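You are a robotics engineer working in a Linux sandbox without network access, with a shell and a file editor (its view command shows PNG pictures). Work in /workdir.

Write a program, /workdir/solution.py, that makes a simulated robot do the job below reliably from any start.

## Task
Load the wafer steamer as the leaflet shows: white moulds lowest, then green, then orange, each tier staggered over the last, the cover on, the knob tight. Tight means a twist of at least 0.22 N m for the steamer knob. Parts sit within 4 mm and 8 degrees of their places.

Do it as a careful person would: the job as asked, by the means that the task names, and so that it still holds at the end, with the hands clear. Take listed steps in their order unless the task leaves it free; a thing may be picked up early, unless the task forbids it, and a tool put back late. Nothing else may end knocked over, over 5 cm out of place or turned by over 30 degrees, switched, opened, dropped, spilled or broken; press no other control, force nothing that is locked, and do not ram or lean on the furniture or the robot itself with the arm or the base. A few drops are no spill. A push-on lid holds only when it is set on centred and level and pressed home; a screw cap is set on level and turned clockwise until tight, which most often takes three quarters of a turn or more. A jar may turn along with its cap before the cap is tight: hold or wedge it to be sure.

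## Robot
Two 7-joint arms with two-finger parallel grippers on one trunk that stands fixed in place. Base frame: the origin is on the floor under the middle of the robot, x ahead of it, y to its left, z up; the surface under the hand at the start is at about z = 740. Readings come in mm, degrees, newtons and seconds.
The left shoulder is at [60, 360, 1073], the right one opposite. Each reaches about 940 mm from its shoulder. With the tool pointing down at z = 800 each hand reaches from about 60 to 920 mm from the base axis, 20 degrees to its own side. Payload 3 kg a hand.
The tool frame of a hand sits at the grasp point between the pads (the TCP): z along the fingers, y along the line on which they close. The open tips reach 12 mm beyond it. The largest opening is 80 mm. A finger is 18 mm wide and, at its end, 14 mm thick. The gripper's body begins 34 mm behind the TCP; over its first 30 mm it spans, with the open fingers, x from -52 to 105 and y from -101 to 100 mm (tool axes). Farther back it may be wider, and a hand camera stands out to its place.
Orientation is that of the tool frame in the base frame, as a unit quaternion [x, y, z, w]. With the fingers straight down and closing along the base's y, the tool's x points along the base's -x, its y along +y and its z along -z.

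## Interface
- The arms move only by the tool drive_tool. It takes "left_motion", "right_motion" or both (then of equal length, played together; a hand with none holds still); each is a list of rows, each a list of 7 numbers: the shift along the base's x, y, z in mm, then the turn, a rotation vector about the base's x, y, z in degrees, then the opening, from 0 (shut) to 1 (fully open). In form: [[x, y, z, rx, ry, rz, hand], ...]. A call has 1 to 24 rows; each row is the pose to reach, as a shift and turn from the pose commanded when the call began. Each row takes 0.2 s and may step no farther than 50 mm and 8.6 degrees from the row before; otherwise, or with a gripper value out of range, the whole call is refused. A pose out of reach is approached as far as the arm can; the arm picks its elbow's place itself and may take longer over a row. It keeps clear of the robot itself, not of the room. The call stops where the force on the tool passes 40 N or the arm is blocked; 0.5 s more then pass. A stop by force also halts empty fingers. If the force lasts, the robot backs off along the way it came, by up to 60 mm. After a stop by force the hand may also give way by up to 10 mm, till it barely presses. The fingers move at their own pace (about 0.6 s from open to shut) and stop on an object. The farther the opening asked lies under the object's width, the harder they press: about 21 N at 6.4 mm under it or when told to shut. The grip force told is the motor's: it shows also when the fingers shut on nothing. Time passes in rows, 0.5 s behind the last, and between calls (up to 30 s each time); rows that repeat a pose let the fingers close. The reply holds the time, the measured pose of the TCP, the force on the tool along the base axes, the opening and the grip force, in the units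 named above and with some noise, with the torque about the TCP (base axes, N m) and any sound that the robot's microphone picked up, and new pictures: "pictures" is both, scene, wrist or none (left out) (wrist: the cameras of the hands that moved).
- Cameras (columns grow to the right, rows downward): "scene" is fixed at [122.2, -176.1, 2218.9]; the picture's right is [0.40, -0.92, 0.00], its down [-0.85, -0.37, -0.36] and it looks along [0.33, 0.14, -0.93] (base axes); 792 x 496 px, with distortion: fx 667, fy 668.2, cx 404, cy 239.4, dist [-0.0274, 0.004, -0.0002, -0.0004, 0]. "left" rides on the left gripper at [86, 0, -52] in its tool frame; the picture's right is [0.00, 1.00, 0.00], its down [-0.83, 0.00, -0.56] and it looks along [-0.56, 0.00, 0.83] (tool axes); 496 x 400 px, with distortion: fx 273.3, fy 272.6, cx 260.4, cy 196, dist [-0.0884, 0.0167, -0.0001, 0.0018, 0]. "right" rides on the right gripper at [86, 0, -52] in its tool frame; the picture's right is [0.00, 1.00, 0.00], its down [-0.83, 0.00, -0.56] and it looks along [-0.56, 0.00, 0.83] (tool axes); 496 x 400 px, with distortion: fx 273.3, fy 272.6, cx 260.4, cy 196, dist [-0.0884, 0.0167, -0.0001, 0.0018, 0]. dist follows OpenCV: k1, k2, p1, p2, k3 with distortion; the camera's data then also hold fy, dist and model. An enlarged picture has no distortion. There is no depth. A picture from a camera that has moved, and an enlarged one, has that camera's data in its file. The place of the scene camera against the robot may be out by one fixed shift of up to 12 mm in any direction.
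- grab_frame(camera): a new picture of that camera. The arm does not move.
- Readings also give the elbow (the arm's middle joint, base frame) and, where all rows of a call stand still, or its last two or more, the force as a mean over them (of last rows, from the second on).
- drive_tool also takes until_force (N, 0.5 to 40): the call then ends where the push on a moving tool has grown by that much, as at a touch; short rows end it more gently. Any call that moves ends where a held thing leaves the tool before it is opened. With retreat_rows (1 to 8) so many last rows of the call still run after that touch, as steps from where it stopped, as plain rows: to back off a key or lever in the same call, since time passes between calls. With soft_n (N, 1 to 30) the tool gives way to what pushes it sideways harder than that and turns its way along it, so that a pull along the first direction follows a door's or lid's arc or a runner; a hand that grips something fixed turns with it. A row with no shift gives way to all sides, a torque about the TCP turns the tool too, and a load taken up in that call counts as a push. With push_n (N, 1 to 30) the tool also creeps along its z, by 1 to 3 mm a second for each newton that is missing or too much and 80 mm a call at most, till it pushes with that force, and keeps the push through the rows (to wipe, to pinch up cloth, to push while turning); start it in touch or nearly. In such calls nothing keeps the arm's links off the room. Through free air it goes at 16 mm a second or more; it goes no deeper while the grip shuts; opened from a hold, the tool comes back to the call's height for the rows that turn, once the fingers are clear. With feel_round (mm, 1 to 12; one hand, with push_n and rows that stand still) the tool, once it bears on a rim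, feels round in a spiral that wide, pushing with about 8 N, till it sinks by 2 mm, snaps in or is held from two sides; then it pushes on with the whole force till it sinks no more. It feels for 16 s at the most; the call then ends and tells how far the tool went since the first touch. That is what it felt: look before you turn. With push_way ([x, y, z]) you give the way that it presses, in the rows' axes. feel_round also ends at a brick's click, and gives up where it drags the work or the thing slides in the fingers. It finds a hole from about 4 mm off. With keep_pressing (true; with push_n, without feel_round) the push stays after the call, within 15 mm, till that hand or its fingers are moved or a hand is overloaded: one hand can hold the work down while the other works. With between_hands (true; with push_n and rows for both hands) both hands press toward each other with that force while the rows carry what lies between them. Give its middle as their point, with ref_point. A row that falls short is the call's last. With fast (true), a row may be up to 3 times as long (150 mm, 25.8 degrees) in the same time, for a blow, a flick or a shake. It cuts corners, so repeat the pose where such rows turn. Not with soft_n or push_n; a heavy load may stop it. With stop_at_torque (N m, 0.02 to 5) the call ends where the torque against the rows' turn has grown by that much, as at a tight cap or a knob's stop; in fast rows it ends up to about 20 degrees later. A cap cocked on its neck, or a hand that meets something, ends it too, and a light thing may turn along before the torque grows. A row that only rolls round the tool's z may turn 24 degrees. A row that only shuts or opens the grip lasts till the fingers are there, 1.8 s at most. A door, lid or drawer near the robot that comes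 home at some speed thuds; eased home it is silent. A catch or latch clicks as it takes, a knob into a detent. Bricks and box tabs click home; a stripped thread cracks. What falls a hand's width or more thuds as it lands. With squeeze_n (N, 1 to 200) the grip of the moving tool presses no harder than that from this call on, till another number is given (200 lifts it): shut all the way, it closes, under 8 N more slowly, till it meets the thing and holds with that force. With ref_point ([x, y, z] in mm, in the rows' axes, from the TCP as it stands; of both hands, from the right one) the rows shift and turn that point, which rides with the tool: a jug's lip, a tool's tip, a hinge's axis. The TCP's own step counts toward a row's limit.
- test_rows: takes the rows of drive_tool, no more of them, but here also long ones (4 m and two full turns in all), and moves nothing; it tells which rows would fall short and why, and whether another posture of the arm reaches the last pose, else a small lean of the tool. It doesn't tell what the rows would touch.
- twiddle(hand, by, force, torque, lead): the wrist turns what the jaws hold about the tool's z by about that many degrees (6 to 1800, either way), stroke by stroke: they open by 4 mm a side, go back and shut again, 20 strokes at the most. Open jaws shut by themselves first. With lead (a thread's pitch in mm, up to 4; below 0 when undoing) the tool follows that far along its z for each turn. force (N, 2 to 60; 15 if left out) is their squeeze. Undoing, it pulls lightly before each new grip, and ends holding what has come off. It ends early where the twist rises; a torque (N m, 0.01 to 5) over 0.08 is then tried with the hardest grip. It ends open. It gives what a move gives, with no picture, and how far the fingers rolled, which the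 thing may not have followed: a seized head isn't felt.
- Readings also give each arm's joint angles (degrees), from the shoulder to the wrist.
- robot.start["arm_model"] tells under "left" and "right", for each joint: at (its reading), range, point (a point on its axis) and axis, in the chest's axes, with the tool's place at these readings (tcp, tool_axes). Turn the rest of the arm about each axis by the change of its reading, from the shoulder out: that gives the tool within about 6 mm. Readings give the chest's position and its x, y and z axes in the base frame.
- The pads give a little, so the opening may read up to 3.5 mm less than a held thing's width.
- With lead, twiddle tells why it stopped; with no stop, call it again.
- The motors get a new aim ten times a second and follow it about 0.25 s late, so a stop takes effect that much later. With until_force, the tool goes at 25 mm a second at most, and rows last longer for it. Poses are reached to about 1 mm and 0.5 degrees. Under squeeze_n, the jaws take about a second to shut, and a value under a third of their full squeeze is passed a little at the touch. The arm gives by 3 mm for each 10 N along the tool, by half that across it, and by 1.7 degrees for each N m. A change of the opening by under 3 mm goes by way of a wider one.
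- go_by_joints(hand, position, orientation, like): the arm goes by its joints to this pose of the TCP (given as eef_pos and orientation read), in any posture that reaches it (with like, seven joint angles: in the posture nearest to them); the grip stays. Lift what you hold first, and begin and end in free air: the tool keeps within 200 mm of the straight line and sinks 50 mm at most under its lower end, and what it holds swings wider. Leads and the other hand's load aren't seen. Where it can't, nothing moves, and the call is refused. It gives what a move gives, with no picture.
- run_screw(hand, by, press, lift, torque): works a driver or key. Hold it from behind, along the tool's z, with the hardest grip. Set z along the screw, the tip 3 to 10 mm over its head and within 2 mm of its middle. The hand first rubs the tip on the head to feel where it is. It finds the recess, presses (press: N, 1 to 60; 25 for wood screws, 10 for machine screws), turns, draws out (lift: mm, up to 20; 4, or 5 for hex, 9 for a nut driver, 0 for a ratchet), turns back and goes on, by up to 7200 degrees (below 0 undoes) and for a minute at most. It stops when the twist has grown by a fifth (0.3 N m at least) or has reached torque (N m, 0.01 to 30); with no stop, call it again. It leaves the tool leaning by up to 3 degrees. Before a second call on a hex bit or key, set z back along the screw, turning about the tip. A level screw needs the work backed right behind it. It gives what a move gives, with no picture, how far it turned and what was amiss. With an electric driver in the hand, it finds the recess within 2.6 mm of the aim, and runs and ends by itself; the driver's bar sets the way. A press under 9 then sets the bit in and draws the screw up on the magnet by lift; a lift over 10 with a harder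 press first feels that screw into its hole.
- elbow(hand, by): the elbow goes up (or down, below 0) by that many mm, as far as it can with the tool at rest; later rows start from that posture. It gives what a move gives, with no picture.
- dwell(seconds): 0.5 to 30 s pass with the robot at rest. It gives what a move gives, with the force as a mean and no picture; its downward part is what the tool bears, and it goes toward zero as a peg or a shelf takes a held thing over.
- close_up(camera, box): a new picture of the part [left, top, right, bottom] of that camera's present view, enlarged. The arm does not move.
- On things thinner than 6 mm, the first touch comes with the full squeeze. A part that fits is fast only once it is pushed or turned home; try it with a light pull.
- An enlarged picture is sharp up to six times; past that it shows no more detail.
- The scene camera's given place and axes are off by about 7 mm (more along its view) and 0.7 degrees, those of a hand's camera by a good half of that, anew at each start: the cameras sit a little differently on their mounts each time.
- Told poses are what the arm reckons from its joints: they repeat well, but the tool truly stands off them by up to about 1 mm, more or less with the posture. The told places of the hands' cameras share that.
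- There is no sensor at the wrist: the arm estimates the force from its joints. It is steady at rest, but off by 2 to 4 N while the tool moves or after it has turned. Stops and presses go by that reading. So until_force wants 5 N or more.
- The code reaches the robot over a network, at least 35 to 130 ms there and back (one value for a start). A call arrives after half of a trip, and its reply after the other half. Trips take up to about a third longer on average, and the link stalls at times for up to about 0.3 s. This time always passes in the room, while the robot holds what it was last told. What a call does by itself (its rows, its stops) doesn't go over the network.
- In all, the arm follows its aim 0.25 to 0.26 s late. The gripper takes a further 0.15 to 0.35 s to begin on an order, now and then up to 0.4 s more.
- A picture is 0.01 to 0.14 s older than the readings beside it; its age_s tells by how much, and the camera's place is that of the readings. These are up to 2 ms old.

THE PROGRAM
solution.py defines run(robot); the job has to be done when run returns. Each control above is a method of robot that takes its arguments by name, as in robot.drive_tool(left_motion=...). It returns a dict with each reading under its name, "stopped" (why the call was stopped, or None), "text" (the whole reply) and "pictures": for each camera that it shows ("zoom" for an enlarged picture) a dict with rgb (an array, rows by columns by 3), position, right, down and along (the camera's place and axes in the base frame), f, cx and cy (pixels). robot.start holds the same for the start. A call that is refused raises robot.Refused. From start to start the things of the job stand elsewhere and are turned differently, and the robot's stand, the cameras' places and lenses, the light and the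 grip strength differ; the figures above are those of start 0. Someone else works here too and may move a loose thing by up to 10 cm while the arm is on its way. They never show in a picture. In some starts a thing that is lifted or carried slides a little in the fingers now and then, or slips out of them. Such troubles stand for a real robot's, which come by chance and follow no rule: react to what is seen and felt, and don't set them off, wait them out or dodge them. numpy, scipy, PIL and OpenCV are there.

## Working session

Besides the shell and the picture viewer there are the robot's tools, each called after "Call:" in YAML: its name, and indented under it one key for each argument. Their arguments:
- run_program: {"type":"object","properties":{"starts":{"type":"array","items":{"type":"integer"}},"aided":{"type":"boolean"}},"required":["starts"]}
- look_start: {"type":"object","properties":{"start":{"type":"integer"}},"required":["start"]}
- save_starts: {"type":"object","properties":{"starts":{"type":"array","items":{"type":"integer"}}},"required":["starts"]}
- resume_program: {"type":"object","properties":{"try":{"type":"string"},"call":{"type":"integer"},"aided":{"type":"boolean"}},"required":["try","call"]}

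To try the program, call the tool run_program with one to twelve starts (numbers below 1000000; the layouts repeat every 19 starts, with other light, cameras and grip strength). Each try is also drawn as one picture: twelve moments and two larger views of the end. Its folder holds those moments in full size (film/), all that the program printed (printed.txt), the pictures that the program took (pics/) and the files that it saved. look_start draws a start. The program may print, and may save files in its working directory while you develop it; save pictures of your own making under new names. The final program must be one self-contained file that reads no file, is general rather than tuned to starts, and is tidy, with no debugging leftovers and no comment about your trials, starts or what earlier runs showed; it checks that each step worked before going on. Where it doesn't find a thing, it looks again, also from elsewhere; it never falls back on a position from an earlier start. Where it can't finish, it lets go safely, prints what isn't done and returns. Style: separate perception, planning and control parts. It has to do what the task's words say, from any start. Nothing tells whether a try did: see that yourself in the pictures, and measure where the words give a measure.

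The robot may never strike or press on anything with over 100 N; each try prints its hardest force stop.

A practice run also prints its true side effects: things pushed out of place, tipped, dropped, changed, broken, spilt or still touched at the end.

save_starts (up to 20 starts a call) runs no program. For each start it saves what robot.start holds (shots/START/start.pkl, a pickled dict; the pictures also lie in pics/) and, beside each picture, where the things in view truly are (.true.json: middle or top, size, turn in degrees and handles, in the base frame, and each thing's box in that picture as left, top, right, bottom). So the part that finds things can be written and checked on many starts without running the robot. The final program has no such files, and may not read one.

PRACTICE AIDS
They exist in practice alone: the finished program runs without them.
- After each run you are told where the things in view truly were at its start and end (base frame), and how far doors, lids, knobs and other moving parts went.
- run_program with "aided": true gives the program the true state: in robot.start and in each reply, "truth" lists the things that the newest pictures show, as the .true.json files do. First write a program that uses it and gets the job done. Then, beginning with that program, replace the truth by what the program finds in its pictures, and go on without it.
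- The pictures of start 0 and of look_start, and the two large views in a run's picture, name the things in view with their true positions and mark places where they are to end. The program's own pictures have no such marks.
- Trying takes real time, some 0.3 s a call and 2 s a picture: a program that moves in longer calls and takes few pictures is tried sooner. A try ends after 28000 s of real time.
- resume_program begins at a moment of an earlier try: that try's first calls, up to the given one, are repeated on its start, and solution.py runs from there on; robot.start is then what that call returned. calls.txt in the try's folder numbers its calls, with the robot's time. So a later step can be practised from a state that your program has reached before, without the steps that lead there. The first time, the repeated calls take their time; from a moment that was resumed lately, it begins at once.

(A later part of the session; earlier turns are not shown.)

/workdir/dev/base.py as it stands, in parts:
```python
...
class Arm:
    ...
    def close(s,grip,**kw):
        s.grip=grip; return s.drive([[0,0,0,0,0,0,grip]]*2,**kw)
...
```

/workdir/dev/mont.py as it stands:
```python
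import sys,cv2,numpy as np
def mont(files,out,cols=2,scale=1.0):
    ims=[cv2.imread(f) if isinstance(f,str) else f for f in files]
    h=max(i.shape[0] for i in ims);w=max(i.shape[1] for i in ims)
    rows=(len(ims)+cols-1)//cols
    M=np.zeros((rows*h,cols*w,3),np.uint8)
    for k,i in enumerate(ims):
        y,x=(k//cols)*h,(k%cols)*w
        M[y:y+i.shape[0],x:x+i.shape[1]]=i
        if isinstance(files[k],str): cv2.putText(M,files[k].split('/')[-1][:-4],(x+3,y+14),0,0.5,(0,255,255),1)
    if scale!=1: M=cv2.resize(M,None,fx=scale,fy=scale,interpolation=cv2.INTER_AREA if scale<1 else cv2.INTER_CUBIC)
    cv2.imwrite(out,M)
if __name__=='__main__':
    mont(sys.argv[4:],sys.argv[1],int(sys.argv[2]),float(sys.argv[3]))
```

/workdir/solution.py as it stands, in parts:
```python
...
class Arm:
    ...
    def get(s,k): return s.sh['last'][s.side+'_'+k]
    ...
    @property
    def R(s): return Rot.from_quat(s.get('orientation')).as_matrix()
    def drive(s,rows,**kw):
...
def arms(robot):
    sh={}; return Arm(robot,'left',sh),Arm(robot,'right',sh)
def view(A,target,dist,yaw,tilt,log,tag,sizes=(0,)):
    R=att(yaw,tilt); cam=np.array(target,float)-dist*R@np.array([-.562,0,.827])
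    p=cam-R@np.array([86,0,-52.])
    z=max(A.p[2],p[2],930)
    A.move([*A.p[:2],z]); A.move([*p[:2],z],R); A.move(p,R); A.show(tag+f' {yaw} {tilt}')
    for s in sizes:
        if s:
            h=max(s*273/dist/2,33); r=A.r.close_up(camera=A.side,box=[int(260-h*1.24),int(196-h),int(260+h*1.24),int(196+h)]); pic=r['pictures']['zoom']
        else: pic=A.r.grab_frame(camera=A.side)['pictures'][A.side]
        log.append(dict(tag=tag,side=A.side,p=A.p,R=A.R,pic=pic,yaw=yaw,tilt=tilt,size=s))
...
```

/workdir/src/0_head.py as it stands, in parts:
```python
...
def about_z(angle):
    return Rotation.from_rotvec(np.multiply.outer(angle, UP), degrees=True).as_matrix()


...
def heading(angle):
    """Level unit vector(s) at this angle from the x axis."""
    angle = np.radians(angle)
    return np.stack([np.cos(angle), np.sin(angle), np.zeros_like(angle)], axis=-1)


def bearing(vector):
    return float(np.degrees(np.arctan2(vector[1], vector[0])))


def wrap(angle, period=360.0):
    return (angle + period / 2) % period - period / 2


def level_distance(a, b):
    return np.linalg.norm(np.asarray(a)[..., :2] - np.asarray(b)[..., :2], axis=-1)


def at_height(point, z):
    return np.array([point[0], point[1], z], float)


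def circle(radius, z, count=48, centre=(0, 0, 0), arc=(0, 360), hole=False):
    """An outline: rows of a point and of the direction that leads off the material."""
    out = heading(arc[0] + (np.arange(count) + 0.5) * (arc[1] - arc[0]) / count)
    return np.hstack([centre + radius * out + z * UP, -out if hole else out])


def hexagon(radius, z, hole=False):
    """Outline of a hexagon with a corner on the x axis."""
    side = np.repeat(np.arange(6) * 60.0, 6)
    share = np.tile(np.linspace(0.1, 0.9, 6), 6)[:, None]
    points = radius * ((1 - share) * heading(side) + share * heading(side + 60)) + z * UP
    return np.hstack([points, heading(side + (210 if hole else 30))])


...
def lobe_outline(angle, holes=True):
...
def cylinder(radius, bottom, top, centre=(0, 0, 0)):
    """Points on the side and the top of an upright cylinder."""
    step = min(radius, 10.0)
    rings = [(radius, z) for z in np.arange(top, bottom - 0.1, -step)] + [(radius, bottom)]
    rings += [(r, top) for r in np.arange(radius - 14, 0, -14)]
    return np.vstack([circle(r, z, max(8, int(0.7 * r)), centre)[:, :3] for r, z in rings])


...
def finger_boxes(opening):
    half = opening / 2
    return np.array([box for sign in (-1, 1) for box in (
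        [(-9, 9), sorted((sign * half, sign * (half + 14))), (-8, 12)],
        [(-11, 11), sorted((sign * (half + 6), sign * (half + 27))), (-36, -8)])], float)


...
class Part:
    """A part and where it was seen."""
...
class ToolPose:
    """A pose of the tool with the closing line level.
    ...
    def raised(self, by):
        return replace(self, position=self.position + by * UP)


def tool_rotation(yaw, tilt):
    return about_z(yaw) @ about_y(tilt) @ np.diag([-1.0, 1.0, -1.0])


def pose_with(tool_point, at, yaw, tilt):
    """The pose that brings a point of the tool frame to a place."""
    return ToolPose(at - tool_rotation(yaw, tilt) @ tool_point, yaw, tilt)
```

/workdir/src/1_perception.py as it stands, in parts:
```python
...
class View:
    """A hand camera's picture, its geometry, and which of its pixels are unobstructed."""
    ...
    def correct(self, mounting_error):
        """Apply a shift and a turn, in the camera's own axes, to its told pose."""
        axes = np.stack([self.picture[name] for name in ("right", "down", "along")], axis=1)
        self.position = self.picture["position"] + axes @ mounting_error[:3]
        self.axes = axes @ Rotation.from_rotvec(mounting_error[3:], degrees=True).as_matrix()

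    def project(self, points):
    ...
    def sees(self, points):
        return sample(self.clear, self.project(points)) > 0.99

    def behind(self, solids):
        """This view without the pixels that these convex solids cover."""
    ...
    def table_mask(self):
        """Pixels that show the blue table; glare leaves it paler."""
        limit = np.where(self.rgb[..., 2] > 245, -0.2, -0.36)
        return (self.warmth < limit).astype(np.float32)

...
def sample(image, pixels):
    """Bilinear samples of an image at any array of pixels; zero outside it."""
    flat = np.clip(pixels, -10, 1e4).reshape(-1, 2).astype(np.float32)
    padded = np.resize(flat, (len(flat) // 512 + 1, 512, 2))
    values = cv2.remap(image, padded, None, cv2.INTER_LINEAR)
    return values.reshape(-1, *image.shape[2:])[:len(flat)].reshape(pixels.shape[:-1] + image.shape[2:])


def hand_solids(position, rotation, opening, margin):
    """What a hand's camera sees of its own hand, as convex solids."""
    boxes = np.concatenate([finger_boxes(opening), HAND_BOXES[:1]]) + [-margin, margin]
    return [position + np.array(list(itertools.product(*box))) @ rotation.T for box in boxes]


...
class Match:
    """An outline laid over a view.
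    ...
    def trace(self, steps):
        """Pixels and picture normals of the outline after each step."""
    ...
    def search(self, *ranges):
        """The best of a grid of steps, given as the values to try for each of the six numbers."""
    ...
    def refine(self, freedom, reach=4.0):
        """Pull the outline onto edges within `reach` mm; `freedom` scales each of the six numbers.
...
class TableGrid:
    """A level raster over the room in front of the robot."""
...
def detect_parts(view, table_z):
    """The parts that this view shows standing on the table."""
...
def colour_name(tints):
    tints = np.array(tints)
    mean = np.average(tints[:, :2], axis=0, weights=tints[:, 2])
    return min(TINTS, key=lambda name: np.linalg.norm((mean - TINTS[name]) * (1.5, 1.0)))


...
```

```bash
cd /workdir; cat >> src/1_perception.py <<'E'
def span(limit, step):
    return np.arange(-limit, limit + step / 2, step)


def fit_on_table(view, part):
    """The part's precise place in a close view, or None if it is not where it was."""
    match = Match(view, part.kind.outline, part.position, part.rotation)
    match = match.refine([5, 5, 0, 0, 0, 5 if part.kind.symmetry else 0])
    if match.support < 0.55 or match.visible < 0.3:
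        return None
    return replace(part, position=match.position, yaw=match.yaw)


def fit_hex_rod(view, foot_position):
    """The hexagon of the bare rod, in an enlarged view from straight above."""
    match = Match(view, hexagon(HEX_RADIUS, HEX_TOP), foot_position, np.eye(3), on_table=False)
    match = match.search(span(2, 0.15), span(2, 0.15), 0, 0, 0, np.arange(0, 60, 3))
    return match.refine([1, 1, 2, 0, 0, 5], 0.3)


def fit_stacked_leaf(view, position, yaw, holes):
    """A leaf on the rod; its height is known."""
    outline = np.vstack([lobe_outline(angle, holes) for angle in LOBES])
    match = Match(view, outline, position, about_z(yaw))
    return match.search(span(8, 0.8), span(8, 0.8), 0, 0, 0, span(8, 1)).refine([3, 3, 0, 0, 0, 3], 1.5)


HELD_OUTLINES = {
    LEAF: LEAF.outline,
    MOULD: np.vstack([MOULD.outline, circle(24.4, MOULD.height)]),
    COVER: np.vstack([COVER.outline, circle(12.8, 21.6, 32)]),
    KNOB: KNOB.outline,
}


def fit_in_hand(view, kind, position, rotation, tool_yaw):
    """A held part, which may have slid or swung between the pads."""
    match = Match(view, HELD_OUTLINES[kind], position, rotation, on_table=False,
                  axes=about_z(tool_yaw), pivot=kind.grip_height * UP)
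    freedom = [3, 1, 3, 0.2, 5, 5 if kind.symmetry else 0]
    turns = span(4, 1) if kind.symmetry else 0
    best = match.search(span(2, 0.4), span(1.2, 0.4), span(1.2, 0.6), 0, span(2, 1), turns).refine(freedom, 1.0)
    return best


E
cat > src/2_planning.py <<'E'
# =====================================================================================
# Planning
# =====================================================================================

class Steamer:
    """What is on the foot so far, and where the next parts belong."""

    def __init__(self, centre):
        self.centre = centre
        self.leaf_yaws = []
        self.filled = set()     # (tier, seat)
        self.cover_top = None

    def origin(self, table_z, height=0.0):
        return at_height(self.centre, table_z + height)

    def tier_origin(self, table_z, tier):
        return self.origin(table_z, COLLAR_TOP + tier * TIER_HEIGHT)

    def seat(self, table_z, tier, seat):
        offset = SEAT_DISTANCE * heading(self.leaf_yaws[tier] + LOBES[seat])
        return self.tier_origin(table_z, tier) + offset + PLATE_TOP * UP

    def solids(self, table_z):
        parts = [Part(FOOT, self.origin(table_z))]
        parts += [Part(LEAF, self.tier_origin(table_z, t), yaw) for t, yaw in enumerate(self.leaf_yaws)]
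        parts += [Part(MOULD, self.seat(table_z, *place)) for place in self.filled]
        if self.cover_top:
            parts.append(Part(COVER, self.origin(table_z, self.cover_top - COVER.height)))
        return [solid for part in parts for solid in part.solids]

    def solids_above(self, table_z, z):
        """The steamer cut off below this height."""
        return [np.maximum(s, [-np.inf, -np.inf, z]) for s in self.solids(table_z) if s[:, 2].max() > z + 5]


class World:
    """The map of the table: loose parts, the steamer, and the tall things behind them."""

    def __init__(self):
        self.table_z = NOMINAL_TABLE_Z
        self.parts = []
        self.steamer = None
        self.table = np.zeros(TableGrid.cells.shape[:2], bool)
        self.backdrop = np.empty((0, 3))
        self.sides = (-np.inf, np.inf)

    def loose(self, kind, colour=None):
        return [p for p in self.parts if p.kind is kind and colour in (None, p.tints and colour_name(p.tints))]

    def note_parts(self, view, table_z):
        """Bring the map up to date with what a view shows."""
        if self.steamer and self.steamer.leaf_yaws:
            view = view.behind(self.steamer.solids(table_z))
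        table, unseen = view.table_mask(), list(self.parts)
        for part in detect_parts(view, table_z):
            same = [p for p in unseen if p.kind is part.kind
                    and level_distance(p.position, part.position) < 1.5 * part.kind.disc[0]]
            if same:
                unseen.remove(same[0])
                same[0].position, same[0].yaw = part.position, part.yaw
                same[0].tints += part.tints
            else:
                self.parts.append(part)
        for part in unseen:
            outline = part.kind.outline
            inside = part.position + (outline[:, :3] - 8 * outline[:, 3:]) @ part.rotation.T
            if (sample(table, view.project(inside)) * view.sees(inside)).mean() > 0.6:
                self.parts.remove(part)

    def note_table(self, views):
        """Find the table's extent; a big bite out of it is something tall, such as the leaflet."""
        cells = TableGrid.cells + self.table_z * UP
        for view in views:
            self.table |= sample(view.table_mask() * view.clear, view.project(cells)) > 0.9
        labels, _ = ndimage.label(ndimage.binary_opening(self.table, iterations=3))
        self.table = ndimage.binary_fill_holes(labels == 1 + np.argmax(np.bincount(labels.ravel(), minlength=2)[1:]))
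        if not self.table.any():
            return
        self.sides = tuple(np.percentile(cells[self.table][:, 1], (1, 99)))
        hull = cv2.convexHull(cv2.findNonZero(self.table.astype(np.uint8)))
        hidden = (cv2.fillConvexPoly(np.zeros(self.table.shape, np.uint8), hull, 1) > 0) & ~self.table
        labels, _ = ndimage.label(ndimage.binary_opening(hidden, np.ones((9, 9))))
        tall = np.isin(labels, labels[ndimage.distance_transform_edt(labels) * TableGrid.STEP > 70])
        columns = np.flatnonzero(tall.any(axis=0))
        if len(columns):
            fronts = TableGrid.xs[tall[:, columns].argmax(axis=0)]
            ys = np.arange(TableGrid.ys[columns[0]] - 20, TableGrid.ys[columns[-1]] + 30, 20.0)
            self.backdrop = np.array([
                (np.interp(y, TableGrid.ys[columns], fronts) + back, y, self.table_z + z)
                for y in ys for z in np.arange(0, 281, 20) for back in np.arange(z / 2.1, 200, 40)])

    def obstacles(self, without=None, steamer_from=None):
        """Points on everything that stands on the table."""
        solids = [s for part in self.parts if part is not without and part.kind is not FOOT for s in part.solids]
        if self.steamer:
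            solids += self.steamer.solids_above(self.table_z, steamer_from or self.table_z - 5)
        return np.vstack(solids + [self.backdrop])

    def free_spots(self, radius):
        """Places on the table with room for a part of this radius, and the room to spare."""
        room = ndimage.distance_transform_edt(self.table)[::10, ::10].ravel() * TableGrid.STEP - 20
        spots = (TableGrid.cells[::10, ::10] + self.table_z * UP).reshape(-1, 3)
        for part in self.parts:
            room = np.minimum(room, level_distance(spots, part.position) - part.kind.radius)
        room = np.minimum(room, level_distance(spots, self.steamer.centre) - COVER.radius - 20) - radius
        return spots[room > 12], room[room > 12]


class Kinematics:
    """An arm's model, used to keep to postures well inside its reach and its joints' ranges."""

    def __init__(self, model, chest_position, chest_axes):
        chest = np.array(chest_axes, float)
        self.home = np.array(model["at"], float)
        self.points = np.array(model["point"]) @ chest + chest_position
        self.axes = np.array(model["axis"]) @ chest
        self.tcp = np.array(model["tcp"]) @ chest + chest_position
        self.rotation = (np.array(model["tool_axes"]) @ chest).T
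        self.low, self.high = (np.array(model["range"], float) + [12, -12]).T
        self.low[3:6] = 42, -115, 14      # elbow not straight, wrist not flipped
        self.high[4] = 115

    @property
    def shoulder(self):
        return self.points[0]

    def forward(self, angles):
        rotation, shift = Rotation.identity(len(angles)), np.zeros((len(angles), 3))
        points, axes = [], []
        for joint in range(7):
            points.append(rotation.apply(self.points[joint]) + shift)
            axes.append(rotation.apply(self.axes[joint]))
            turn = Rotation.from_rotvec(axes[-1] * (angles - self.home)[:, joint:joint + 1], degrees=True)
            rotation, shift = turn * rotation, turn.apply(shift - points[-1]) + points[-1]
        return (np.stack(points, axis=1), np.stack(axes, axis=1),
                rotation.apply(self.tcp) + shift, rotation.as_matrix() @ self.rotation)

    def solve(self, poses):
        """For each pose: the degrees to spare at the tightest joint, and the joints' places."""
        positions, yaws, tilts = (np.array([getattr(p, name) for p in poses], float)
                                  for name in ("position", "yaw", "tilt"))
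        angles = np.tile(self.home, (len(poses), 1))
        for progress in np.linspace(0.1, 2.5, 25):
            points, axes, tcp, rotation = self.forward(angles)
            share = min(progress, 1.0)
            wanted = tool_rotation(yaws * share, tilts * np.clip(progress - 1, 0, 1))
            error = np.hstack([(self.tcp + (positions - self.tcp) * share - tcp) / 300,
                               np.cross(rotation, wanted, axis=1).sum(axis=2) / 2])
            jacobian = np.concatenate([np.cross(axes, tcp[:, None] - points) / 300, axes], axis=2)
            pull = np.linalg.solve(jacobian.transpose(0, 2, 1) @ jacobian + 1e-3 * np.eye(6), error[..., None])
            angles += np.clip(np.degrees(jacobian @ pull)[..., 0], -25, 25)
        spare = np.minimum(angles - self.low, self.high - angles).min(axis=1)
        return np.where(np.linalg.norm(error, axis=1) < 0.003, spare, -90.0), points


def clearance(pose, opening, obstacles):
    """Least distance from the hand at this pose to the obstacle points."""
    near = obstacles[level_distance(obstacles, pose.position) < 260]
    boxes = np.concatenate([HAND_BOXES, finger_boxes(opening)])
    local = ((near - pose.position) @ pose.rotation)[:, None]
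    outside = np.maximum(np.maximum(boxes[..., 0] - local, local - boxes[..., 1]), 0)
    return np.sqrt((outside ** 2).sum(axis=-1).min(initial=1e4))


def rate_poses(kinematics, world, poses, opening, obstacles):
    """How good each pose is for working at; minus infinity if it is out of reach or touches something."""
    spare, joints = kinematics.solve(poses)
    scores = np.full(len(poses), -np.inf)
    for k in np.flatnonzero(spare > 0):
        wrist = joints[k, 5:]
        if wrist[:, 1].min() < world.sides[0] - 20 or wrist[:, 1].max() > world.sides[1] + 20:
            continue
        room = clearance(poses[k], opening, obstacles)
        if room > 3 and np.linalg.norm(obstacles[:, None] - wrist, axis=-1).min(initial=1e3) > 100:
            scores[k] = min(room, 14) / 5 + min(spare[k], 25) / 15
    return scores


GRIP_TILTS = {
    LEAF: (44.0,),      # the rod passes between the palm and the camera
    MOULD: (0.0, 10.0, -10.0, 20.0, -20.0),
    COVER: (0.0, 15.0, -15.0, 30.0),
    KNOB: (0.0,),
}


def tool_yaws(kinematics):
    return np.sign(kinematics.shoulder[1]) * np.arange(-210.0, 131.0, 10.0)


def grip_pose(kind, position, yaw, tilt):
    """The pads on the part, with the fingertips' lowest corner equally high at any tilt."""
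    dip = 9 * (np.cos(np.radians(tilt)) + abs(np.sin(np.radians(tilt))) - 1)
    return pose_with(PAD_CENTRE, position + (kind.grip_height + dip) * UP, yaw, tilt)


def grip_options(kinematics, world, kind, position, yaws, tilts, obstacles):
    """(score, pose) of the workable ways to hold a part that stands at this place."""
    poses = [grip_pose(kind, position, yaw, tilt) for tilt in tilts for yaw in yaws]
    scores = rate_poses(kinematics, world, poses, kind.opening, obstacles) if poses else []
    return [(score - abs(pose.tilt) / 50, pose) for score, pose in zip(scores, poses) if np.isfinite(score)]


@dataclass(frozen=True)
class Transfer:
    score: float
    pick: ToolPose
    place: ToolPose


def plan_transfer(kinematics, world, part, goal, goal_yaw=None):
    """The best way for one arm to take a part and set it at the goal, or None."""
    kind, yaws = part.kind, tool_yaws(kinematics)
    if goal[2] < world.table_z + 8:
        steamer_from = None
    else:
        steamer_from = goal[2] if kind is MOULD else np.inf
    places = grip_options(kinematics, world, kind, goal, yaws, GRIP_TILTS[kind], world.obstacles(part, steamer_from))
    if goal_yaw is not None:
        yaws = yaws + wrap(part.yaw - goal_yaw, 10.0)
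    elif kind is KNOB:      # each pad across two lobes
        yaws = yaws[yaws % 60 == 0] + wrap(part.yaw, 60.0)
    picks = grip_options(kinematics, world, kind, part.position, yaws,
                         {pose.tilt for _, pose in places}, world.obstacles(part))
    transfers = [Transfer(a + b - abs(place.yaw - pick.yaw) / 300, pick, place)
                 for a, pick in picks for b, place in places if pick.tilt == place.tilt
                 and (goal_yaw is None or abs(wrap(place.yaw - pick.yaw + part.yaw - goal_yaw, kind.symmetry)) < 1)]
    return max(transfers, key=lambda t: t.score, default=None)


def plan_view(kinematics, world, target, distance, tilts, near_yaw):
    """A pose whose camera looks at the target, from straight above if the tilt allows; or None."""
    poses = []
    for tilt, yaw in itertools.product(tilts, tool_yaws(kinematics)):
        sight = -UP if tilt >= 20 else tool_rotation(yaw, tilt) @ CAMERA_AXIS
        poses.append(pose_with(CAMERA_MOUNT, target - distance * sight, yaw, tilt))
    scores = rate_poses(kinematics, world, poses, FULL_OPENING, world.obstacles())
    scores -= [abs(p.yaw - near_yaw) / 60 + tilts.index(p.tilt) for p in poses]
    return poses[np.argmax(scores)] if np.isfinite(scores.max()) else None


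def between(a, b, share):
    return ToolPose(a.position + (b.position - a.position) * share,
                    a.yaw + (b.yaw - a.yaw) * share, a.tilt + (b.tilt - a.tilt) * share)


def plan_route(start, goal, opening, obstacles, load=None):
    """Corners of a route that runs straight in plan and rises where something is in the way."""
    count = int(max(level_distance(start.position, goal.position) / 18,
                    np.hypot(goal.yaw - start.yaw, goal.tilt - start.tilt) / 9)) + 2
    lowest = min(start.position[2], goal.position[2])

    def is_clear(pose):
        if clearance(pose, opening, obstacles) < 18:
            return False
        if load is None:
            return True
        underside = pose.position + pose.rotation @ load.offset
        beneath = obstacles[level_distance(obstacles, underside) < load.kind.radius + 20]
        return not (beneath[:, 2] > underside[2] - 14).any()

    poses = []
    for share in np.linspace(0, 1, count):
        pose = between(start, goal, share)
        pose = pose.raised(lowest - pose.position[2])
        while not is_clear(pose):
            pose = pose.raised(12.0)
        poses.append(pose)
    heights = np.array([pose.position[2] for pose in poses])
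    needed = ndimage.maximum_filter1d(heights, 3)
    needed[[0, -1]] = np.maximum(needed[[0, -1]], [start.position[2], goal.position[2]])
    ramped = (needed - 20.0 * np.abs(np.subtract.outer(np.arange(count), np.arange(count)))).max(axis=1)
    return [pose.raised(rise) for pose, rise in zip(poses, ramped - heights)] + [goal]


def pace(corners, step, turn=7.5):
    """Poses along the corners, one for each row, starting and ending gently."""
    values = np.array([[*c.position, c.yaw, c.tilt] for c in corners])
    change = np.diff(values, axis=0)
    rows = np.maximum(np.linalg.norm(change[:, :3], axis=1) / step, np.linalg.norm(change[:, 3:], axis=1) / turn)
    marks = np.concatenate([[0], np.cumsum(rows + 1e-6)])
    if marks[-1] < 0.4:
        return [corners[-1]]
    speeds = np.array([0.3, 0.7] + [1.0] * max(0, int(np.ceil(marks[-1])) - 2) + [0.7, 0.3])
    stations = np.cumsum(speeds) / speeds.sum() * marks[-1]
    paced = np.column_stack([np.interp(stations, marks, column) for column in values.T])
    return [ToolPose(row[:3], row[3], row[4]) for row in paced]


@dataclass(frozen=True, eq=False)
class Load:
    """A held part and its pose in the tool frame."""
    part: Part
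    offset: np.ndarray
    rotation: np.ndarray

    @property
    def kind(self):
        return self.part.kind

    def pose_for(self, position, tool_yaw, part_yaw=None):
        """The tool pose that stands the part level at this place, turned to `part_yaw` if given."""
        tilt = float(np.degrees(np.arctan2(self.rotation[0, 2], -self.rotation[2, 2])))
        if part_yaw is not None:
            tool_yaw += wrap(part_yaw - bearing(tool_rotation(tool_yaw, tilt) @ self.rotation[:, 0]),
                             self.kind.symmetry)
        return pose_with(self.offset, position, tool_yaw, tilt)


E
cat > src/3_control.py <<'E'
# =====================================================================================
# Control
# =====================================================================================

class Setback(Exception):
    """A step did not work out; it may be tried again."""


class Arm:
    """One arm with its gripper and its camera."""

    def __init__(self, robot, side):
        self.robot, self.side = robot, side
        self.outward = 1.0 if side == "left" else -1.0
        self.reply = robot.start
        self.kinematics = Kinematics(robot.start["arm_model"][side], robot.start["chest position"],
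                                     robot.start["chest axes"])
        self.yaw = 0.0
        self.opening = FULL_OPENING
        self.load = None
        self.mounting_error = np.zeros(6)
        self.table_z = NOMINAL_TABLE_Z

    def reading(self, name):
        return np.array(self.reply[f"{self.side}_{name}"], float)

    @property
    def rotation(self):
        return Rotation.from_quat(self.reading("orientation")).as_matrix()

    @property
    def pose(self):
        rotation = self.rotation
        yaw = self.yaw + wrap(bearing(rotation[:, 1]) - 90 - self.yaw)
        return ToolPose(self.reading("eef_pos"), yaw, float(np.degrees(np.arctan2(rotation[2, 0], -rotation[2, 2]))))

    def drive(self, poses, **options):
        """One call through these poses; returns why it was stopped, or None."""
        position, rotation = self.reading("eef_pos"), self.rotation
        rows = [np.concatenate([pose.position - position,
                                Rotation.from_matrix(pose.rotation @ rotation.T).as_rotvec(degrees=True),
                                [self.opening / FULL_OPENING]]).tolist() for pose in poses]
        self.reply = self.robot.drive_tool(**{f"{self.side}_motion": rows}, **options)
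        self.yaw = (self.yaw + poses[-1].yaw) / 2
        self.yaw = self.pose.yaw
        return self.reply["stopped"]

    def stand(self, rows=2, **options):
        still = [[0.0] * 6 + [self.opening / FULL_OPENING]] * rows
        self.reply = self.robot.drive_tool(**{f"{self.side}_motion": still}, **options)

    def check_load(self):
        if self.load and self.reading("width") < self.load.kind.grip_width - 8:
            name, self.load = self.load.kind.name, None
            raise Setback(f"the {name} left the fingers")

    def move(self, *corners, step=40.0):
        """Move through free air."""
        poses = pace([self.pose, *corners], min(step, 28.0) if self.load else step)
        for first in range(0, len(poses), 24):
            chunk = poses[first:first + 24]
            stopped = self.drive(chunk)
            self.check_load()
            if stopped or np.linalg.norm(self.pose.position - chunk[-1].position) > 6:
                raise Setback(f"the {self.side} arm was held up ({stopped or 'fell short'})")

    def trim(self, pose):
        """Take out what is left of the error after a move."""
        for _ in range(2):
            turn = Rotation.from_matrix(pose.rotation @ self.rotation.T).magnitude()
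            if np.linalg.norm(pose.position - self.pose.position) > 0.35 or np.degrees(turn) > 0.25:
                self.drive([pose])

    def feel_to(self, pose, force=8.0):
        """Move slowly until the pose or a touch; returns how far above the pose the tool ends."""
        start = self.pose
        count = int(np.clip(np.linalg.norm(pose.position - start.position) / 4, 2, 24))
        self.drive([between(start, pose, (k + 1) / count) for k in range(count)], until_force=force)
        self.check_load()
        return self.pose.position[2] - pose.position[2]

    def set_opening(self, opening):
        if opening != self.opening:
            self.opening = opening
            self.stand(1)

    def hold(self, part, position, rotation):
        """Note where the held part is, given its pose in the base frame."""
        self.load = Load(part, (position - self.pose.position) @ self.rotation, self.rotation.T @ rotation)

    def camera_box(self, points):
        """The part of the camera's picture that holds these points, with some room around them."""
        lens = self.robot.start["pictures"][self.side]
        along = self.rotation @ CAMERA_AXIS
        right = self.rotation[:, 1]
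        picture = dict(lens, position=self.pose.position + self.rotation @ CAMERA_MOUNT,
                       right=right, down=np.cross(along, right), along=along)
        pixels = View(picture, self.mounting_error).project(points)
        size = np.array(lens["rgb"].shape[1::-1])
        half = np.clip(((np.ptp(pixels, axis=0) + 24) / size).max(), 1 / 6, 1) * size / 2
        middle = np.clip((pixels.min(axis=0) + pixels.max(axis=0)) / 2, half, size - half)
        return [int(v) for v in (*(middle - half), *(middle + half))]

    def look(self, at=None):
        """A new view; enlarged around the points `at` if these are given."""
        if at is None:
            picture = self.robot.grab_frame(camera=self.side)["pictures"][self.side]
        else:
            picture = self.robot.close_up(camera=self.side, box=self.camera_box(at))["pictures"]["zoom"]
        margin = 1.0 if self.mounting_error.any() else 4.0
        own = hand_solids(self.pose.position, self.rotation, float(self.reading("width")), margin)
        return View(picture, self.mounting_error).behind(own)


class Job:
    """The steps of the leaflet."""

    def __init__(self, robot):
        self.world = World()
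        self.arms = [Arm(robot, "left"), Arm(robot, "right")]

    # ----- getting about -----

    def park(self, arm):
        rest = ToolPose(np.array([400.0, 470.0 * arm.outward, self.world.table_z + 310]))
        if np.linalg.norm(arm.pose.position - rest.position) > 10 or abs(arm.pose.yaw) > 5:
            arm.move(*plan_route(arm.pose, rest, FULL_OPENING, self.world.obstacles(), arm.load))

    def travel(self, arm, pose):
        for other in self.arms:
            if other is not arm:
                self.park(other)
        arm.move(*plan_route(arm.pose, pose, FULL_OPENING, self.world.obstacles(), arm.load))

    # ----- looking -----

    def sweep(self, arm):
        """Views of the arm's half of the table."""
        views = []
        for x, y, height in ((400, 470, 310), (620, 440, 290), (620, 110, 290), (420, 110, 310)):
            self.travel(arm, ToolPose(np.array([x, y * arm.outward, self.world.table_z + height], float)))
            views.append(arm.look())
            self.world.note_parts(views[-1], arm.table_z)
        return views

    def calibrate(self, arm, views):
        """Look at the nearest parts from all round to learn how the camera sits on the hand."""
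        easy = arm.kinematics.shoulder + [500, -100 * arm.outward, 0]
        marks = [p.position for p in self.world.parts if p.kind in (LEAF, MOULD)] or [easy]
        spot = at_height(min(marks, key=lambda p: level_distance(p, easy)), self.world.table_z)
        for yaw, tilt, height in ((60, 0, 190), (60, 36, 190), (-50, 0, 190), (-130, 40, 190), (-150, 0, 190)):
            yaw *= arm.outward
            self.travel(arm, ToolPose(spot - 35 * heading(yaw) * (tilt == 0) + height * UP, yaw, tilt))
            views.append(arm.look())
        result = calibrate(views, arm.table_z)
        if result:
            arm.mounting_error, arm.table_z = result

    def survey(self):
        seen = []
        for arm in self.arms[::-1]:
            views = self.sweep(arm)
            self.calibrate(arm, views)
            seen += [(view, arm.table_z) for view in views]
        self.world.table_z = np.mean([arm.table_z for arm in self.arms])
        self.world.parts = []
        for view, table_z in seen:
            self.world.note_parts(view, table_z)
        self.world.note_table([view for view, _ in seen])
        self.world.steamer = Steamer(self.world.loose(FOOT)[0].position)

    def look_down_rod(self, arm, near_yaw, tilts=(44.0, 34.0, 20.0)):
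        """Measure the steamer's axis and turn from straight above."""
        steamer = self.world.steamer
        tier = len(steamer.leaf_yaws) - 1
        pose = plan_view(arm.kinematics, self.world, steamer.origin(arm.table_z, ROD_TOP), 130.0, tilts, near_yaw)
        arm.set_opening(FULL_OPENING)
        self.travel(arm, pose)
        view = arm.look()
        if tier >= 0:
            match = fit_stacked_leaf(view, steamer.tier_origin(arm.table_z, tier), steamer.leaf_yaws[tier], False)
            steamer.leaf_yaws[tier] = match.yaw
        else:
            foot = fit_on_table(view, Part(FOOT, steamer.origin(arm.table_z)))
            arm.trim(replace(pose, position=arm.pose.position + at_height(foot.position - view.position, 0)))
            match = fit_hex_rod(arm.look(foot.position + circle(10, HEX_TOP)[:, :3]), foot.position)
            steamer.hex_yaw = match.yaw
        steamer.centre = match.position

    def look_in_hand(self, arm):
        load = arm.load
        position, rotation = arm.pose.position + arm.rotation @ load.offset, arm.rotation @ load.rotation
        small = load.kind.radius < 30
        view = arm.look(position + cylinder(load.kind.radius + 4, -4, load.kind.height + 4) if small else None)
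        match = fit_in_hand(view, load.kind, position, rotation, arm.pose.yaw)
        arm.hold(load.part, match.position, match.rotation)
        return view

    # ----- handling -----

    def choose(self, kind, colour, goal, goal_yaw=None):
        options = [(plan_transfer(arm.kinematics, self.world, part, goal, goal_yaw), arm, part)
                   for arm in self.arms for part in self.world.loose(kind, colour)]
        options = [option for option in options if option[0]]
        return max(options, key=lambda o: o[0].score - level_distance(o[1].pose.position, goal) / 800
                   - level_distance(o[2].position, goal) / 1500)

    def pick(self, arm, part, pose):
        kind = part.kind
        arm.set_opening(FULL_OPENING)
        self.travel(arm, pose.raised(70))
        view = arm.look()
        self.world.note_parts(view, arm.table_z)
        seen = fit_on_table(view, replace(part, position=at_height(part.position, arm.table_z)))
        if seen is None or part not in self.world.parts:
            raise Setback(f"the {kind.name} is not where it was")
        pose = grip_pose(kind, seen.position, pose.yaw, pose.tilt)
        arm.opening = kind.opening
        arm.move(pose.raised(30))
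        if arm.feel_to(pose) > 2:
            raise Setback(f"the fingers met something above the {kind.name}")
        arm.trim(pose)
        arm.set_opening(0.0)
        self.world.parts.remove(part)
        arm.hold(part, seen.position, seen.rotation)
        arm.move(pose.raised(55), step=15)
        self.look_in_hand(arm)

    def fetch(self, kind, colour, goal, goal_yaw=None):
        for _ in range(4):
            plan, arm, part = self.choose(kind, colour, goal, goal_yaw)
            try:
                self.pick(arm, part, plan.pick)
                return arm, plan.place.yaw
            except Setback as setback:
                print(setback)
                self.sweep(arm)

    def release(self, arm):
        kind, arm.load = arm.load.kind, None
        arm.set_opening(kind.opening)
        arm.move(arm.pose.raised(max(arm.table_z + ROD_TOP + 35 - arm.pose.position[2], 30)), step=20)

    def thread(self, arm, tool_yaw, height, part_yaw=None):
        steamer = self.world.steamer
        self.travel(arm, arm.load.pose_for(steamer.origin(arm.table_z, ROD_TOP + 20), tool_yaw, part_yaw))
        self.look_in_hand(arm)
        above = arm.load.pose_for(steamer.origin(arm.table_z, ROD_TOP + 4), tool_yaw, part_yaw)
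        arm.move(above)
        arm.trim(above)
        gap = arm.feel_to(above.raised(height - ROD_TOP - 5))
        arm.stand(3)
        print("gap", gap)
        return gap

    def add_leaf(self, tier):
        steamer = self.world.steamer
        goal = steamer.tier_origin(self.world.table_z, tier)
        plan, arm, _ = self.choose(LEAF, None, goal)
        self.look_down_rod(arm, plan.place.yaw)
        yaw = steamer.hex_yaw + 60 * tier
        arm, tool_yaw = self.fetch(LEAF, None, goal, yaw)
        if self.thread(arm, tool_yaw, COLLAR_TOP + tier * TIER_HEIGHT, yaw) > 3:
            raise Setback("stuck")
        self.release(arm)
        steamer.leaf_yaws.append(yaw)

    def add_mould(self, tier, seat):
        steamer = self.world.steamer
        arm, tool_yaw = self.fetch(MOULD, TIER_COLOURS[tier], steamer.seat(self.world.table_z, tier, seat))
        goal = steamer.seat(arm.table_z, tier, seat)
        self.travel(arm, arm.load.pose_for(goal + 100 * UP, tool_yaw))
        self.look_in_hand(arm)
        held = Part(MOULD, arm.pose.position + arm.rotation @ arm.load.offset)
        view = arm.look().behind(held.solids + steamer.solids_above(arm.table_z, goal[2]))
        match = fit_stacked_leaf(view, steamer.tier_origin(arm.table_z, tier), steamer.leaf_yaws[tier], True)
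        steamer.centre, steamer.leaf_yaws[tier] = match.position, match.yaw
        pose = arm.load.pose_for(steamer.seat(arm.table_z, tier, seat), tool_yaw)
        arm.move(pose.raised(95))
        arm.feel_to(pose.raised(8))
        arm.trim(pose.raised(8))
        print("gap", arm.feel_to(pose.raised(-1)))
        arm.stand(3)
        self.release(arm)
        steamer.filled.add((tier, seat))

    def add_cover(self):
        steamer = self.world.steamer
        goal = steamer.tier_origin(self.world.table_z, 3)
        plan, arm, _ = self.choose(COVER, None, goal)
        self.look_down_rod(arm, plan.place.yaw, (20.0, 34.0))
        arm, tool_yaw = self.fetch(COVER, None, goal)
        gap = self.thread(arm, tool_yaw, 104)
        self.release(arm)
        steamer.cover_top = 103 + gap + 22

    def steps(self):
        steps = [("survey", self.survey, ())]
        for tier, colour in enumerate(TIER_COLOURS):
            steps.append((f"leaf {tier + 1}", self.add_leaf, (tier,)))
            steps += [(f"{colour} mould {seat + 1}", self.add_mould, (tier, seat)) for seat in range(3)]
        return steps + [("cover", self.add_cover, ())]

    def attempt(self, name, action, arguments):
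        action(*arguments)


def run(robot):
    job = Job(robot)
    for step in job.steps():
        job.attempt(*step)
E
cat > dev/hook.py <<'E'


# ---------------- development wrapper ----------------
import pickle, sys, traceback, time, os
_log=open('log.txt','w'); _n=[0]; _pic=[0]; _truth=[None]
def print(*a): _log.write(' '.join(str(x) for x in a)+'\n'); _log.flush()
np.set_printoptions(precision=2,suppress=True,linewidth=200)
class _Spy:
    def __init__(s,r): s.r=r; s.start=r.start; s.Refused=r.Refused
    def __getattr__(s,name):
        def f(**kw):
            _n[0]+=1
            r=getattr(s.r,name)(**kw)
            if r.get('pictures'): _pic[0]+=1; _truth[0]=r.get('truth'); print(f'  #{_n[0]} picture {_pic[0]} {name}'); return r
            side=kw.get('hand') or ('left' if 'left_motion' in kw else 'right')
            g=lambda k:r.get(side+'_'+k)
            o={k:v for k,v in kw.items() if 'motion' not in k}
            known=('time','left_','right_','chest','left joints','right joints')
            extra=[l for l in r['text'].split('\n') if not l.startswith(known)]
            print(f"  #{_n[0]} {r.get('time')} {side[0]} {g('eef_pos')} F{g('force')} Tz{(g('wrist_torque') or [0])[-1]} w{g('width')}/{g('gripper_force')} q{[round(x) for x in g('joint angles') or []]}".replace(', ',','),o or '',extra or '')
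            return r
        return f
def _draw(m,size=400,pad=1.2):
    px,n=m.trace(np.zeros((1,6)));px=px[0];seen=sample(m.view.clear,px)>.99
    q=px[seen] if seen.sum()>3 else px
    c=(q.min(0)+q.max(0))/2;h=(q.max(0)-q.min(0)).max()/2*pad;S=size/2/h
    M=np.array([[S,0,size/2-S*c[0]],[0,S,size/2-S*c[1]]])
    im=cv2.warpAffine(np.ascontiguousarray(m.view.rgb[...,::-1]).astype('u1'),M,(size,size),flags=cv2.INTER_CUBIC)
    for p,s in zip(px,seen): cv2.circle(im,tuple(np.clip(np.round(M@[*p,1]),-9999,9999).astype(int).tolist()),1,(255,0,255) if s else (0,0,0),-1)
    cv2.putText(im,f'{m.support:.2f} {m.visible:.2f}',(3,size-5),0,.5,(0,255,255));return im
os.makedirs('fits',exist_ok=True)
def _watch(name):
    f=globals()[name]
    def g(view,*a,**k):
        m=f(view,*a,**k); base=f'fits/{_pic[0]:03d}_{name[4:]}'
        while os.path.exists(base+'.pkl'): base+='+'
        pickle.dump((dict(view.picture,rgb=None),view.position,view.axes,np.packbits(view.clear>0),[getattr(x,'name',x) if isinstance(x,Kind) else x for x in a if not isinstance(x,Part)],_pic[0]),open(base+'.pkl','wb'))
        if isinstance(m,Match):
            cv2.imwrite(base+'.jpg',_draw(m)); print('  FIT',_pic[0],name,m.position,f'yaw {m.yaw:.1f} lean {np.degrees(m.rotation[:2,2])} sup {m.support:.2f} vis {m.visible:.2f}')
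        else: print('  FIT',_pic[0],name,m and (m.position,round(m.yaw,1)))
        return m
    globals()[name]=g
for _k in [k for k in globals() if k.startswith('fit_')]: _watch(_k)
_hold=Arm.hold
def _h(s,*a):
    _hold(s,*a); l=s.load; t=l.pose_for(np.zeros(3),0.).tilt
    print('  HOLD',l.kind.name,tool_rotation(0.,s.pose.tilt)@l.offset,f'tilt {t:.1f} (tool {s.pose.tilt:.1f}, yaw {s.pose.yaw:.0f}) roll {np.degrees(l.rotation[1,2]):.1f}')
Arm.hold=_h
class _P(pickle.Pickler):
    def persistent_id(s,o):
        if isinstance(o,Kind): return o.name.upper()
        if isinstance(o,_Spy): return '_robot'
        if isinstance(o,type) and globals().get(o.__name__) is o and o.__module__==__name__: return o.__name__
class _U(pickle.Unpickler):
    def persistent_load(s,i): return globals()[i]
def run(robot):
    global _robot
    _robot=_Spy(robot); first=0; t0=time.time()
    if RESUME: first,job=_U(open(RESUME,'rb')).load()
    else: job=Job(_robot)
    try:
        for k,step in list(enumerate(job.steps()))[first:LAST]:
            _P(open(f'state{k}.pkl','wb')).dump((k,job)); print('STEP',k,step[0],'after call',_n[0],'real',round(time.time()-t0),'cpu',round(time.process_time()))
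            job.attempt(*step)
            if k==0:
                for a in job.arms: print('  CAL',a.side,a.mounting_error,round(a.table_z,2))
                print('  MAP',[(p.kind.name if not p.tints else colour_name(p.tints),*p.position[:2].round().astype(int).tolist()) for p in job.world.parts],job.world.sides,job.world.backdrop.min(0,initial=9999),job.world.backdrop.max(0,initial=-9999))
                cv2.imwrite('table.png',job.world.table.astype('u1')*255)
        _P(open(f'state_end.pkl','wb')).dump((LAST if LAST<99 else len(job.steps()),job)); print('END after call',_n[0],'real',round(time.time()-t0))
        if 'extra' in globals(): extra(job,_robot)
    except Exception: print('FAILED',traceback.format_exc()); sys.stdout.write(traceback.format_exc()[-600:])
E
cat > dev/mk.sh <<'E'
#!/bin/bash
# mk.sh LAST [RESUME state] [extra file]
cd /workdir; (cat src/*.py; echo; echo "LAST=${1:-99}"; echo "RESUME='${2:+/workdir/runs/$2}'"; cat dev/hook.py $3) > solution.py; python3 -m py_compile solution.py
E
chmod +x dev/mk.sh; dev/mk.sh 5
```

```text
(no output)
```

Call:
run_program:
  starts: [0]
  aided: true

```text
start 0: the program ran to its end; ended at 123 s after 59 calls; force stops 0; side effects: ss tray0 is still touched; picture: runs/006_start0/film.png
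truly, at the start (base frame, mm): steamer foot middle [686.0, -14.0, 810.0], turned 162.0 degrees; steamer leaf middle [513.0, 178.0, 756.0], turned 170.0 degrees; white sago mould middle [540.0, -9.0, 749.0], turned 2.0 degrees; white sago mould middle [706.0, -394.0, 749.0], turned 3.0 degrees; white sago mould middle [474.0, -316.0, 749.0], turned -93.0 degrees; steamer leaf middle [724.0, 195.0, 756.0], turned -46.0 degrees; green sago mould middle [495.0, -103.0, 749.0], turned -178.0 degrees; green sago mould middle [589.0, -181.0, 749.0], turned -89.0 degrees; green sago mould middle [665.0, -494.0, 749.0], turned -113.0 degrees; steamer leaf middle [680.0, 469.0, 756.0], turned 17.0 degrees; orange sago mould middle [561.0, -287.0, 749.0], turned 53.0 degrees; orange sago mould middle [507.0, -412.0, 749.0], turned -97.0 degrees; orange sago mould middle [563.0, -552.0, 749.0], turned 130.0 degrees; drip cover middle [727.0, -209.0, 751.0], turned -92.0 degrees; steamer knob middle [463.0, -30.0, 750.0], turned 90.0 degrees
truly, at the end (base frame, mm): steamer foot middle [687.0, -14.0, 810.0], turned 162.0 degrees; steamer leaf middle [678.0, -5.0, 774.0], turned -138.0 degrees; white sago mould middle [540.0, -9.0, 749.0], turned 2.0 degrees; white sago mould middle [706.0, -394.0, 749.0], turned 3.0 degrees; white sago mould middle [474.0, -316.0, 749.0], turned -93.0 degrees; steamer leaf middle [724.0, 195.0, 756.0], turned -46.0 degrees; green sago mould middle [495.0, -103.0, 749.0], turned -178.0 degrees; green sago mould middle [589.0, -181.0, 749.0], turned -89.0 degrees; green sago mould middle [665.0, -494.0, 749.0], turned -113.0 degrees; steamer leaf middle [680.0, 469.0, 756.0], turned 17.0 degrees; orange sago mould middle [561.0, -287.0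, 749.0], turned 53.0 degrees; orange sago mould middle [507.0, -412.0, 749.0], turned -97.0 degrees; orange sago mould middle [563.0, -552.0, 749.0], turned 130.0 degrees; drip cover middle [727.0, -209.0, 751.0], turned -92.0 degrees; steamer knob middle [463.0, -30.0, 750.0], turned 90.0 degrees; leaflet middle [972.0, 57.0, 873.0], turned -99.0 degrees
Traceback (most recent call last):
  File "solution.py", line 1246, in run
    job.attempt(*step)
    ~~~~~~~~~~~^^^^^^^
  File "solution.py", line 1173, in attempt
    action(*arguments)
    ~~~~~~^^^^^^^^^^^^
  File "solution.py", line 1132, in add_leaf
    raise Setback("stuck")
<run_path>.Setback: stuck
```

```bash
cd /workdir; grep -v picture runs/006_start0/log.txt | sed -n '/CAL left/,/FAILED/p'; python3 dev/mont.py pics/a.png 4 0.8 runs/006_start0/fits/*.jpg
```

```text
  CAL left [-0.72 -0.78 -0.42 -0.64 -0.12  0.26] 738.79
  CAL right [ 1.18 -1.89 -1.28 -0.12 -0.43  0.52] 740.52
  MAP [('green', 589, -181), ('orange', 508, -412), ('green', 666, -495), ('orange', 564, -552), ('orange', 561, -286), ('white', 706, -395), ('white', 476, -317), ('cover', 729, -211), ('foot', 683, -12), ('leaf', 733, 203), ('white', 541, -10), ('leaf', 511, 165), ('green', 496, -104), ('knob', 463, -30), ('leaf', 677, 480)] (np.float64(-634.0), np.float64(634.0)) [ 848.   -200.    739.65] [1380.1   320.   1019.65]
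STEP 1 leaf 1 after call 38 real 105 cpu 29
  #39 90.0 l [670.7,-34.6,912.3] F[2.7,2.4,-2.4] Tz0.45 w80.0/0.0 q[47,50,-6,72,-40,75,-61]  
  FIT 19 fit_on_table (array([686.63, -14.39, 738.79]), 0.0)
  #41 91.0 l [674.5,-36.7,912.2] F[2.5,1.8,-2.5] Tz0.33 w80.0/0.0 q[47,51,-6,70,-39,75,-62]  
  #42 91.8 l [673.6,-37.3,912.3] F[3.0,2.1,-2.8] Tz0.24 w80.0/0.0 q[47,51,-6,69,-40,76,-62]  
  FIT 20 fit_hex_rod [686.88 -14.49 739.69] yaw 12.0 lean [0. 0.] sup 1.00 vis 1.00
  #44 97.3 l [513.1,165.3,838.0] F[2.7,-1.9,-0.9] Tz-0.31 w80.0/0.0 q[28,34,-14,109,29,81,16]  
  FIT 21 fit_on_table (array([510.88, 164.98, 738.79]), -159.6)
  #46 99.3 l [512.8,166.1,798.7] F[2.8,-2.7,-1.2] Tz-0.38 w46.0/0.0 q[27,38,-13,108,31,77,14]  
  #47 101.4 l [513.2,165.5,768.0] F[-2.3,2.6,0.5] Tz0.29 w46.0/0.1 q[26,42,-12,106,31,75,13] {'until_force': 8.0} 
  #48 102.2 l [513.2,165.5,767.9] F[-2.8,1.6,0.6] Tz0.14 w46.0/0.0 q[26,42,-12,106,31,76,13]  
  #49 103.0 l [512.1,165.2,767.9] F[-0.8,1.7,1.8] Tz0.14 w46.0/0.1 q[26,42,-12,107,32,75,13]  
  #50 104.3 l [512.2,165.2,767.8] F[-1.6,1.5,1.1] Tz0.06 w22.1/21.2 q[26,42,-12,107,32,75,13]  
  HOLD leaf [ -1.32   0.31 -29.01] tilt 44.0 (tool 44.0, yaw 19) roll -0.2
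  #51 106.1 l [513.4,165.8,823.8] F[-1.4,-0.2,-2.5] Tz0.16 w22.1/21.6 q[26,35,-13,109,30,79,15]  
  FIT 22 fit_in_hand [511.99 164.73 794.94] yaw -161.1 lean [-0.08  0.12] sup 0.99 vis 0.55
  HOLD leaf [ -1.68  -0.41 -28.86] tilt 44.0 (tool 44.0, yaw 19) roll -0.2
  #53 110.9 l [686.7,-13.0,927.8] F[-0.8,-1.0,-1.8] Tz0.0 w22.1/20.4 q[29,42,-10,82,57,67,64]  
  FIT 23 fit_in_hand [686.31 -15.22 898.99] yaw -108.6 lean [ 0.2  -0.28] sup 0.94 vis 0.55
  HOLD leaf [ -2.23  -0.42 -28.81] tilt 43.9 (tool 43.7, yaw 71) roll -0.1
  #55 113.8 l [687.4,-12.3,911.6] F[-0.8,-1.2,0.5] Tz-0.24 w22.1/21.2 q[31,44,-12,83,59,66,62]  
  #56 114.6 l [687.0,-11.2,911.0] F[0.9,-0.3,0.1] Tz-0.2 w22.1/20.7 q[30,44,-12,83,59,67,62]  
  #57 115.5 l [687.2,-12.4,911.5] F[-1.6,1.4,-0.8] Tz-0.04 w22.1/21.0 q[30,44,-12,83,59,67,62]  
  #58 121.6 l [687.3,-12.9,785.8] F[-0.7,-0.2,2.3] Tz0.03 w22.1/20.6 q[28,57,-8,78,62,60,56] {'until_force': 8.0} ["stopped in row 24 (left hand): the force on the tool changed by as much as was asked; the commanded pose now lies on the row's line, as far along as the tool got"]
  #59 122.8 l [687.3,-12.9,785.8] F[-0.5,-0.2,2.7] Tz0.03 w22.1/21.2 q[28,57,-8,78,62,60,56]  
gap 3.2087668788960855
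FAILED Traceback (most recent call last):
```

View /workdir/pics/a.png

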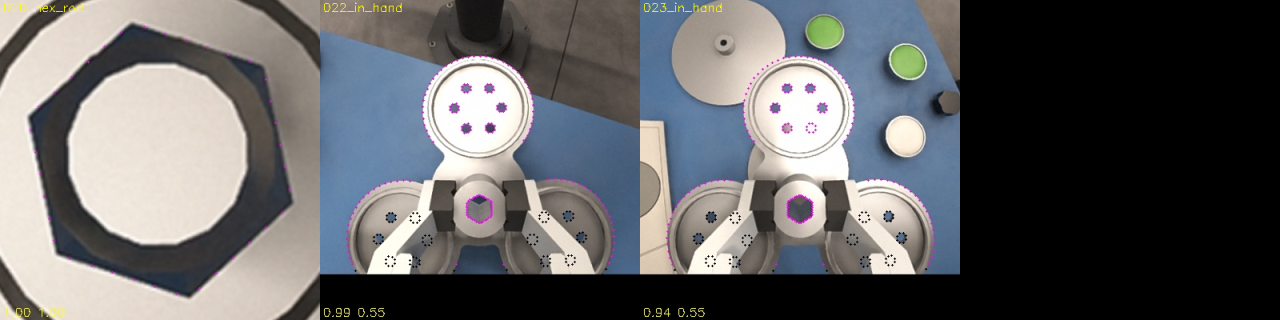

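```bash
cd /workdir; cat > dev/e3.py <<'E'
def run(robot):
    L,R=arms(robot); np.set_printoptions(precision=1,suppress=True,floatmode='fixed',sign=' ')
    f=open('log.txt','w')
    for A,sg in ((L,1),(R,-1)):
        cmd=A.p.copy(); Rc=A.R.copy(); rng=np.random.default_rng(1)
        def e(): return f'{A.p-cmd}{np.degrees(Rot.from_matrix(A.R@Rc.T).magnitude()):.1f}'
        def go(d,w=(0,0,0),n=4,**kw):
            nonlocal cmd,Rc
            d=np.array(d,float);w=np.array(w,float)
            A.drive([[*(d*k/n),*(w*k/n),1] for k in range(1,n+1)],**kw); cmd=cmd+d; Rc=Rot.from_rotvec(w,degrees=True).as_matrix()@Rc
        for d,w,kw in [((100,80*sg,-50),(0,0,30),{}),((0,0,-40),(0,0,0),dict(until_force=15)),((0.6,0,0),(0,0,0),{}),((0,0.6,0),(0,0,0),{}),((-1.5,-1,0),(0,0,0),{}),((0,0,-10),(0,0,0),{}),((60,-50,40),(0,0,-30),{}),((0,0,-20),(0,0,0),{}),((0,0,-20),(0,0,0),dict(until_force=15))]:
            go(d,w,**kw); o=[e()]
            for n in (1,5,15):
                go((0,0,0),n=n); o.append(e())
            print(*o,d,A.get('force'),file=f)
    f.close()
E
cat dev/base.py dev/e3.py > solution.py
```

```text
(no output)
```

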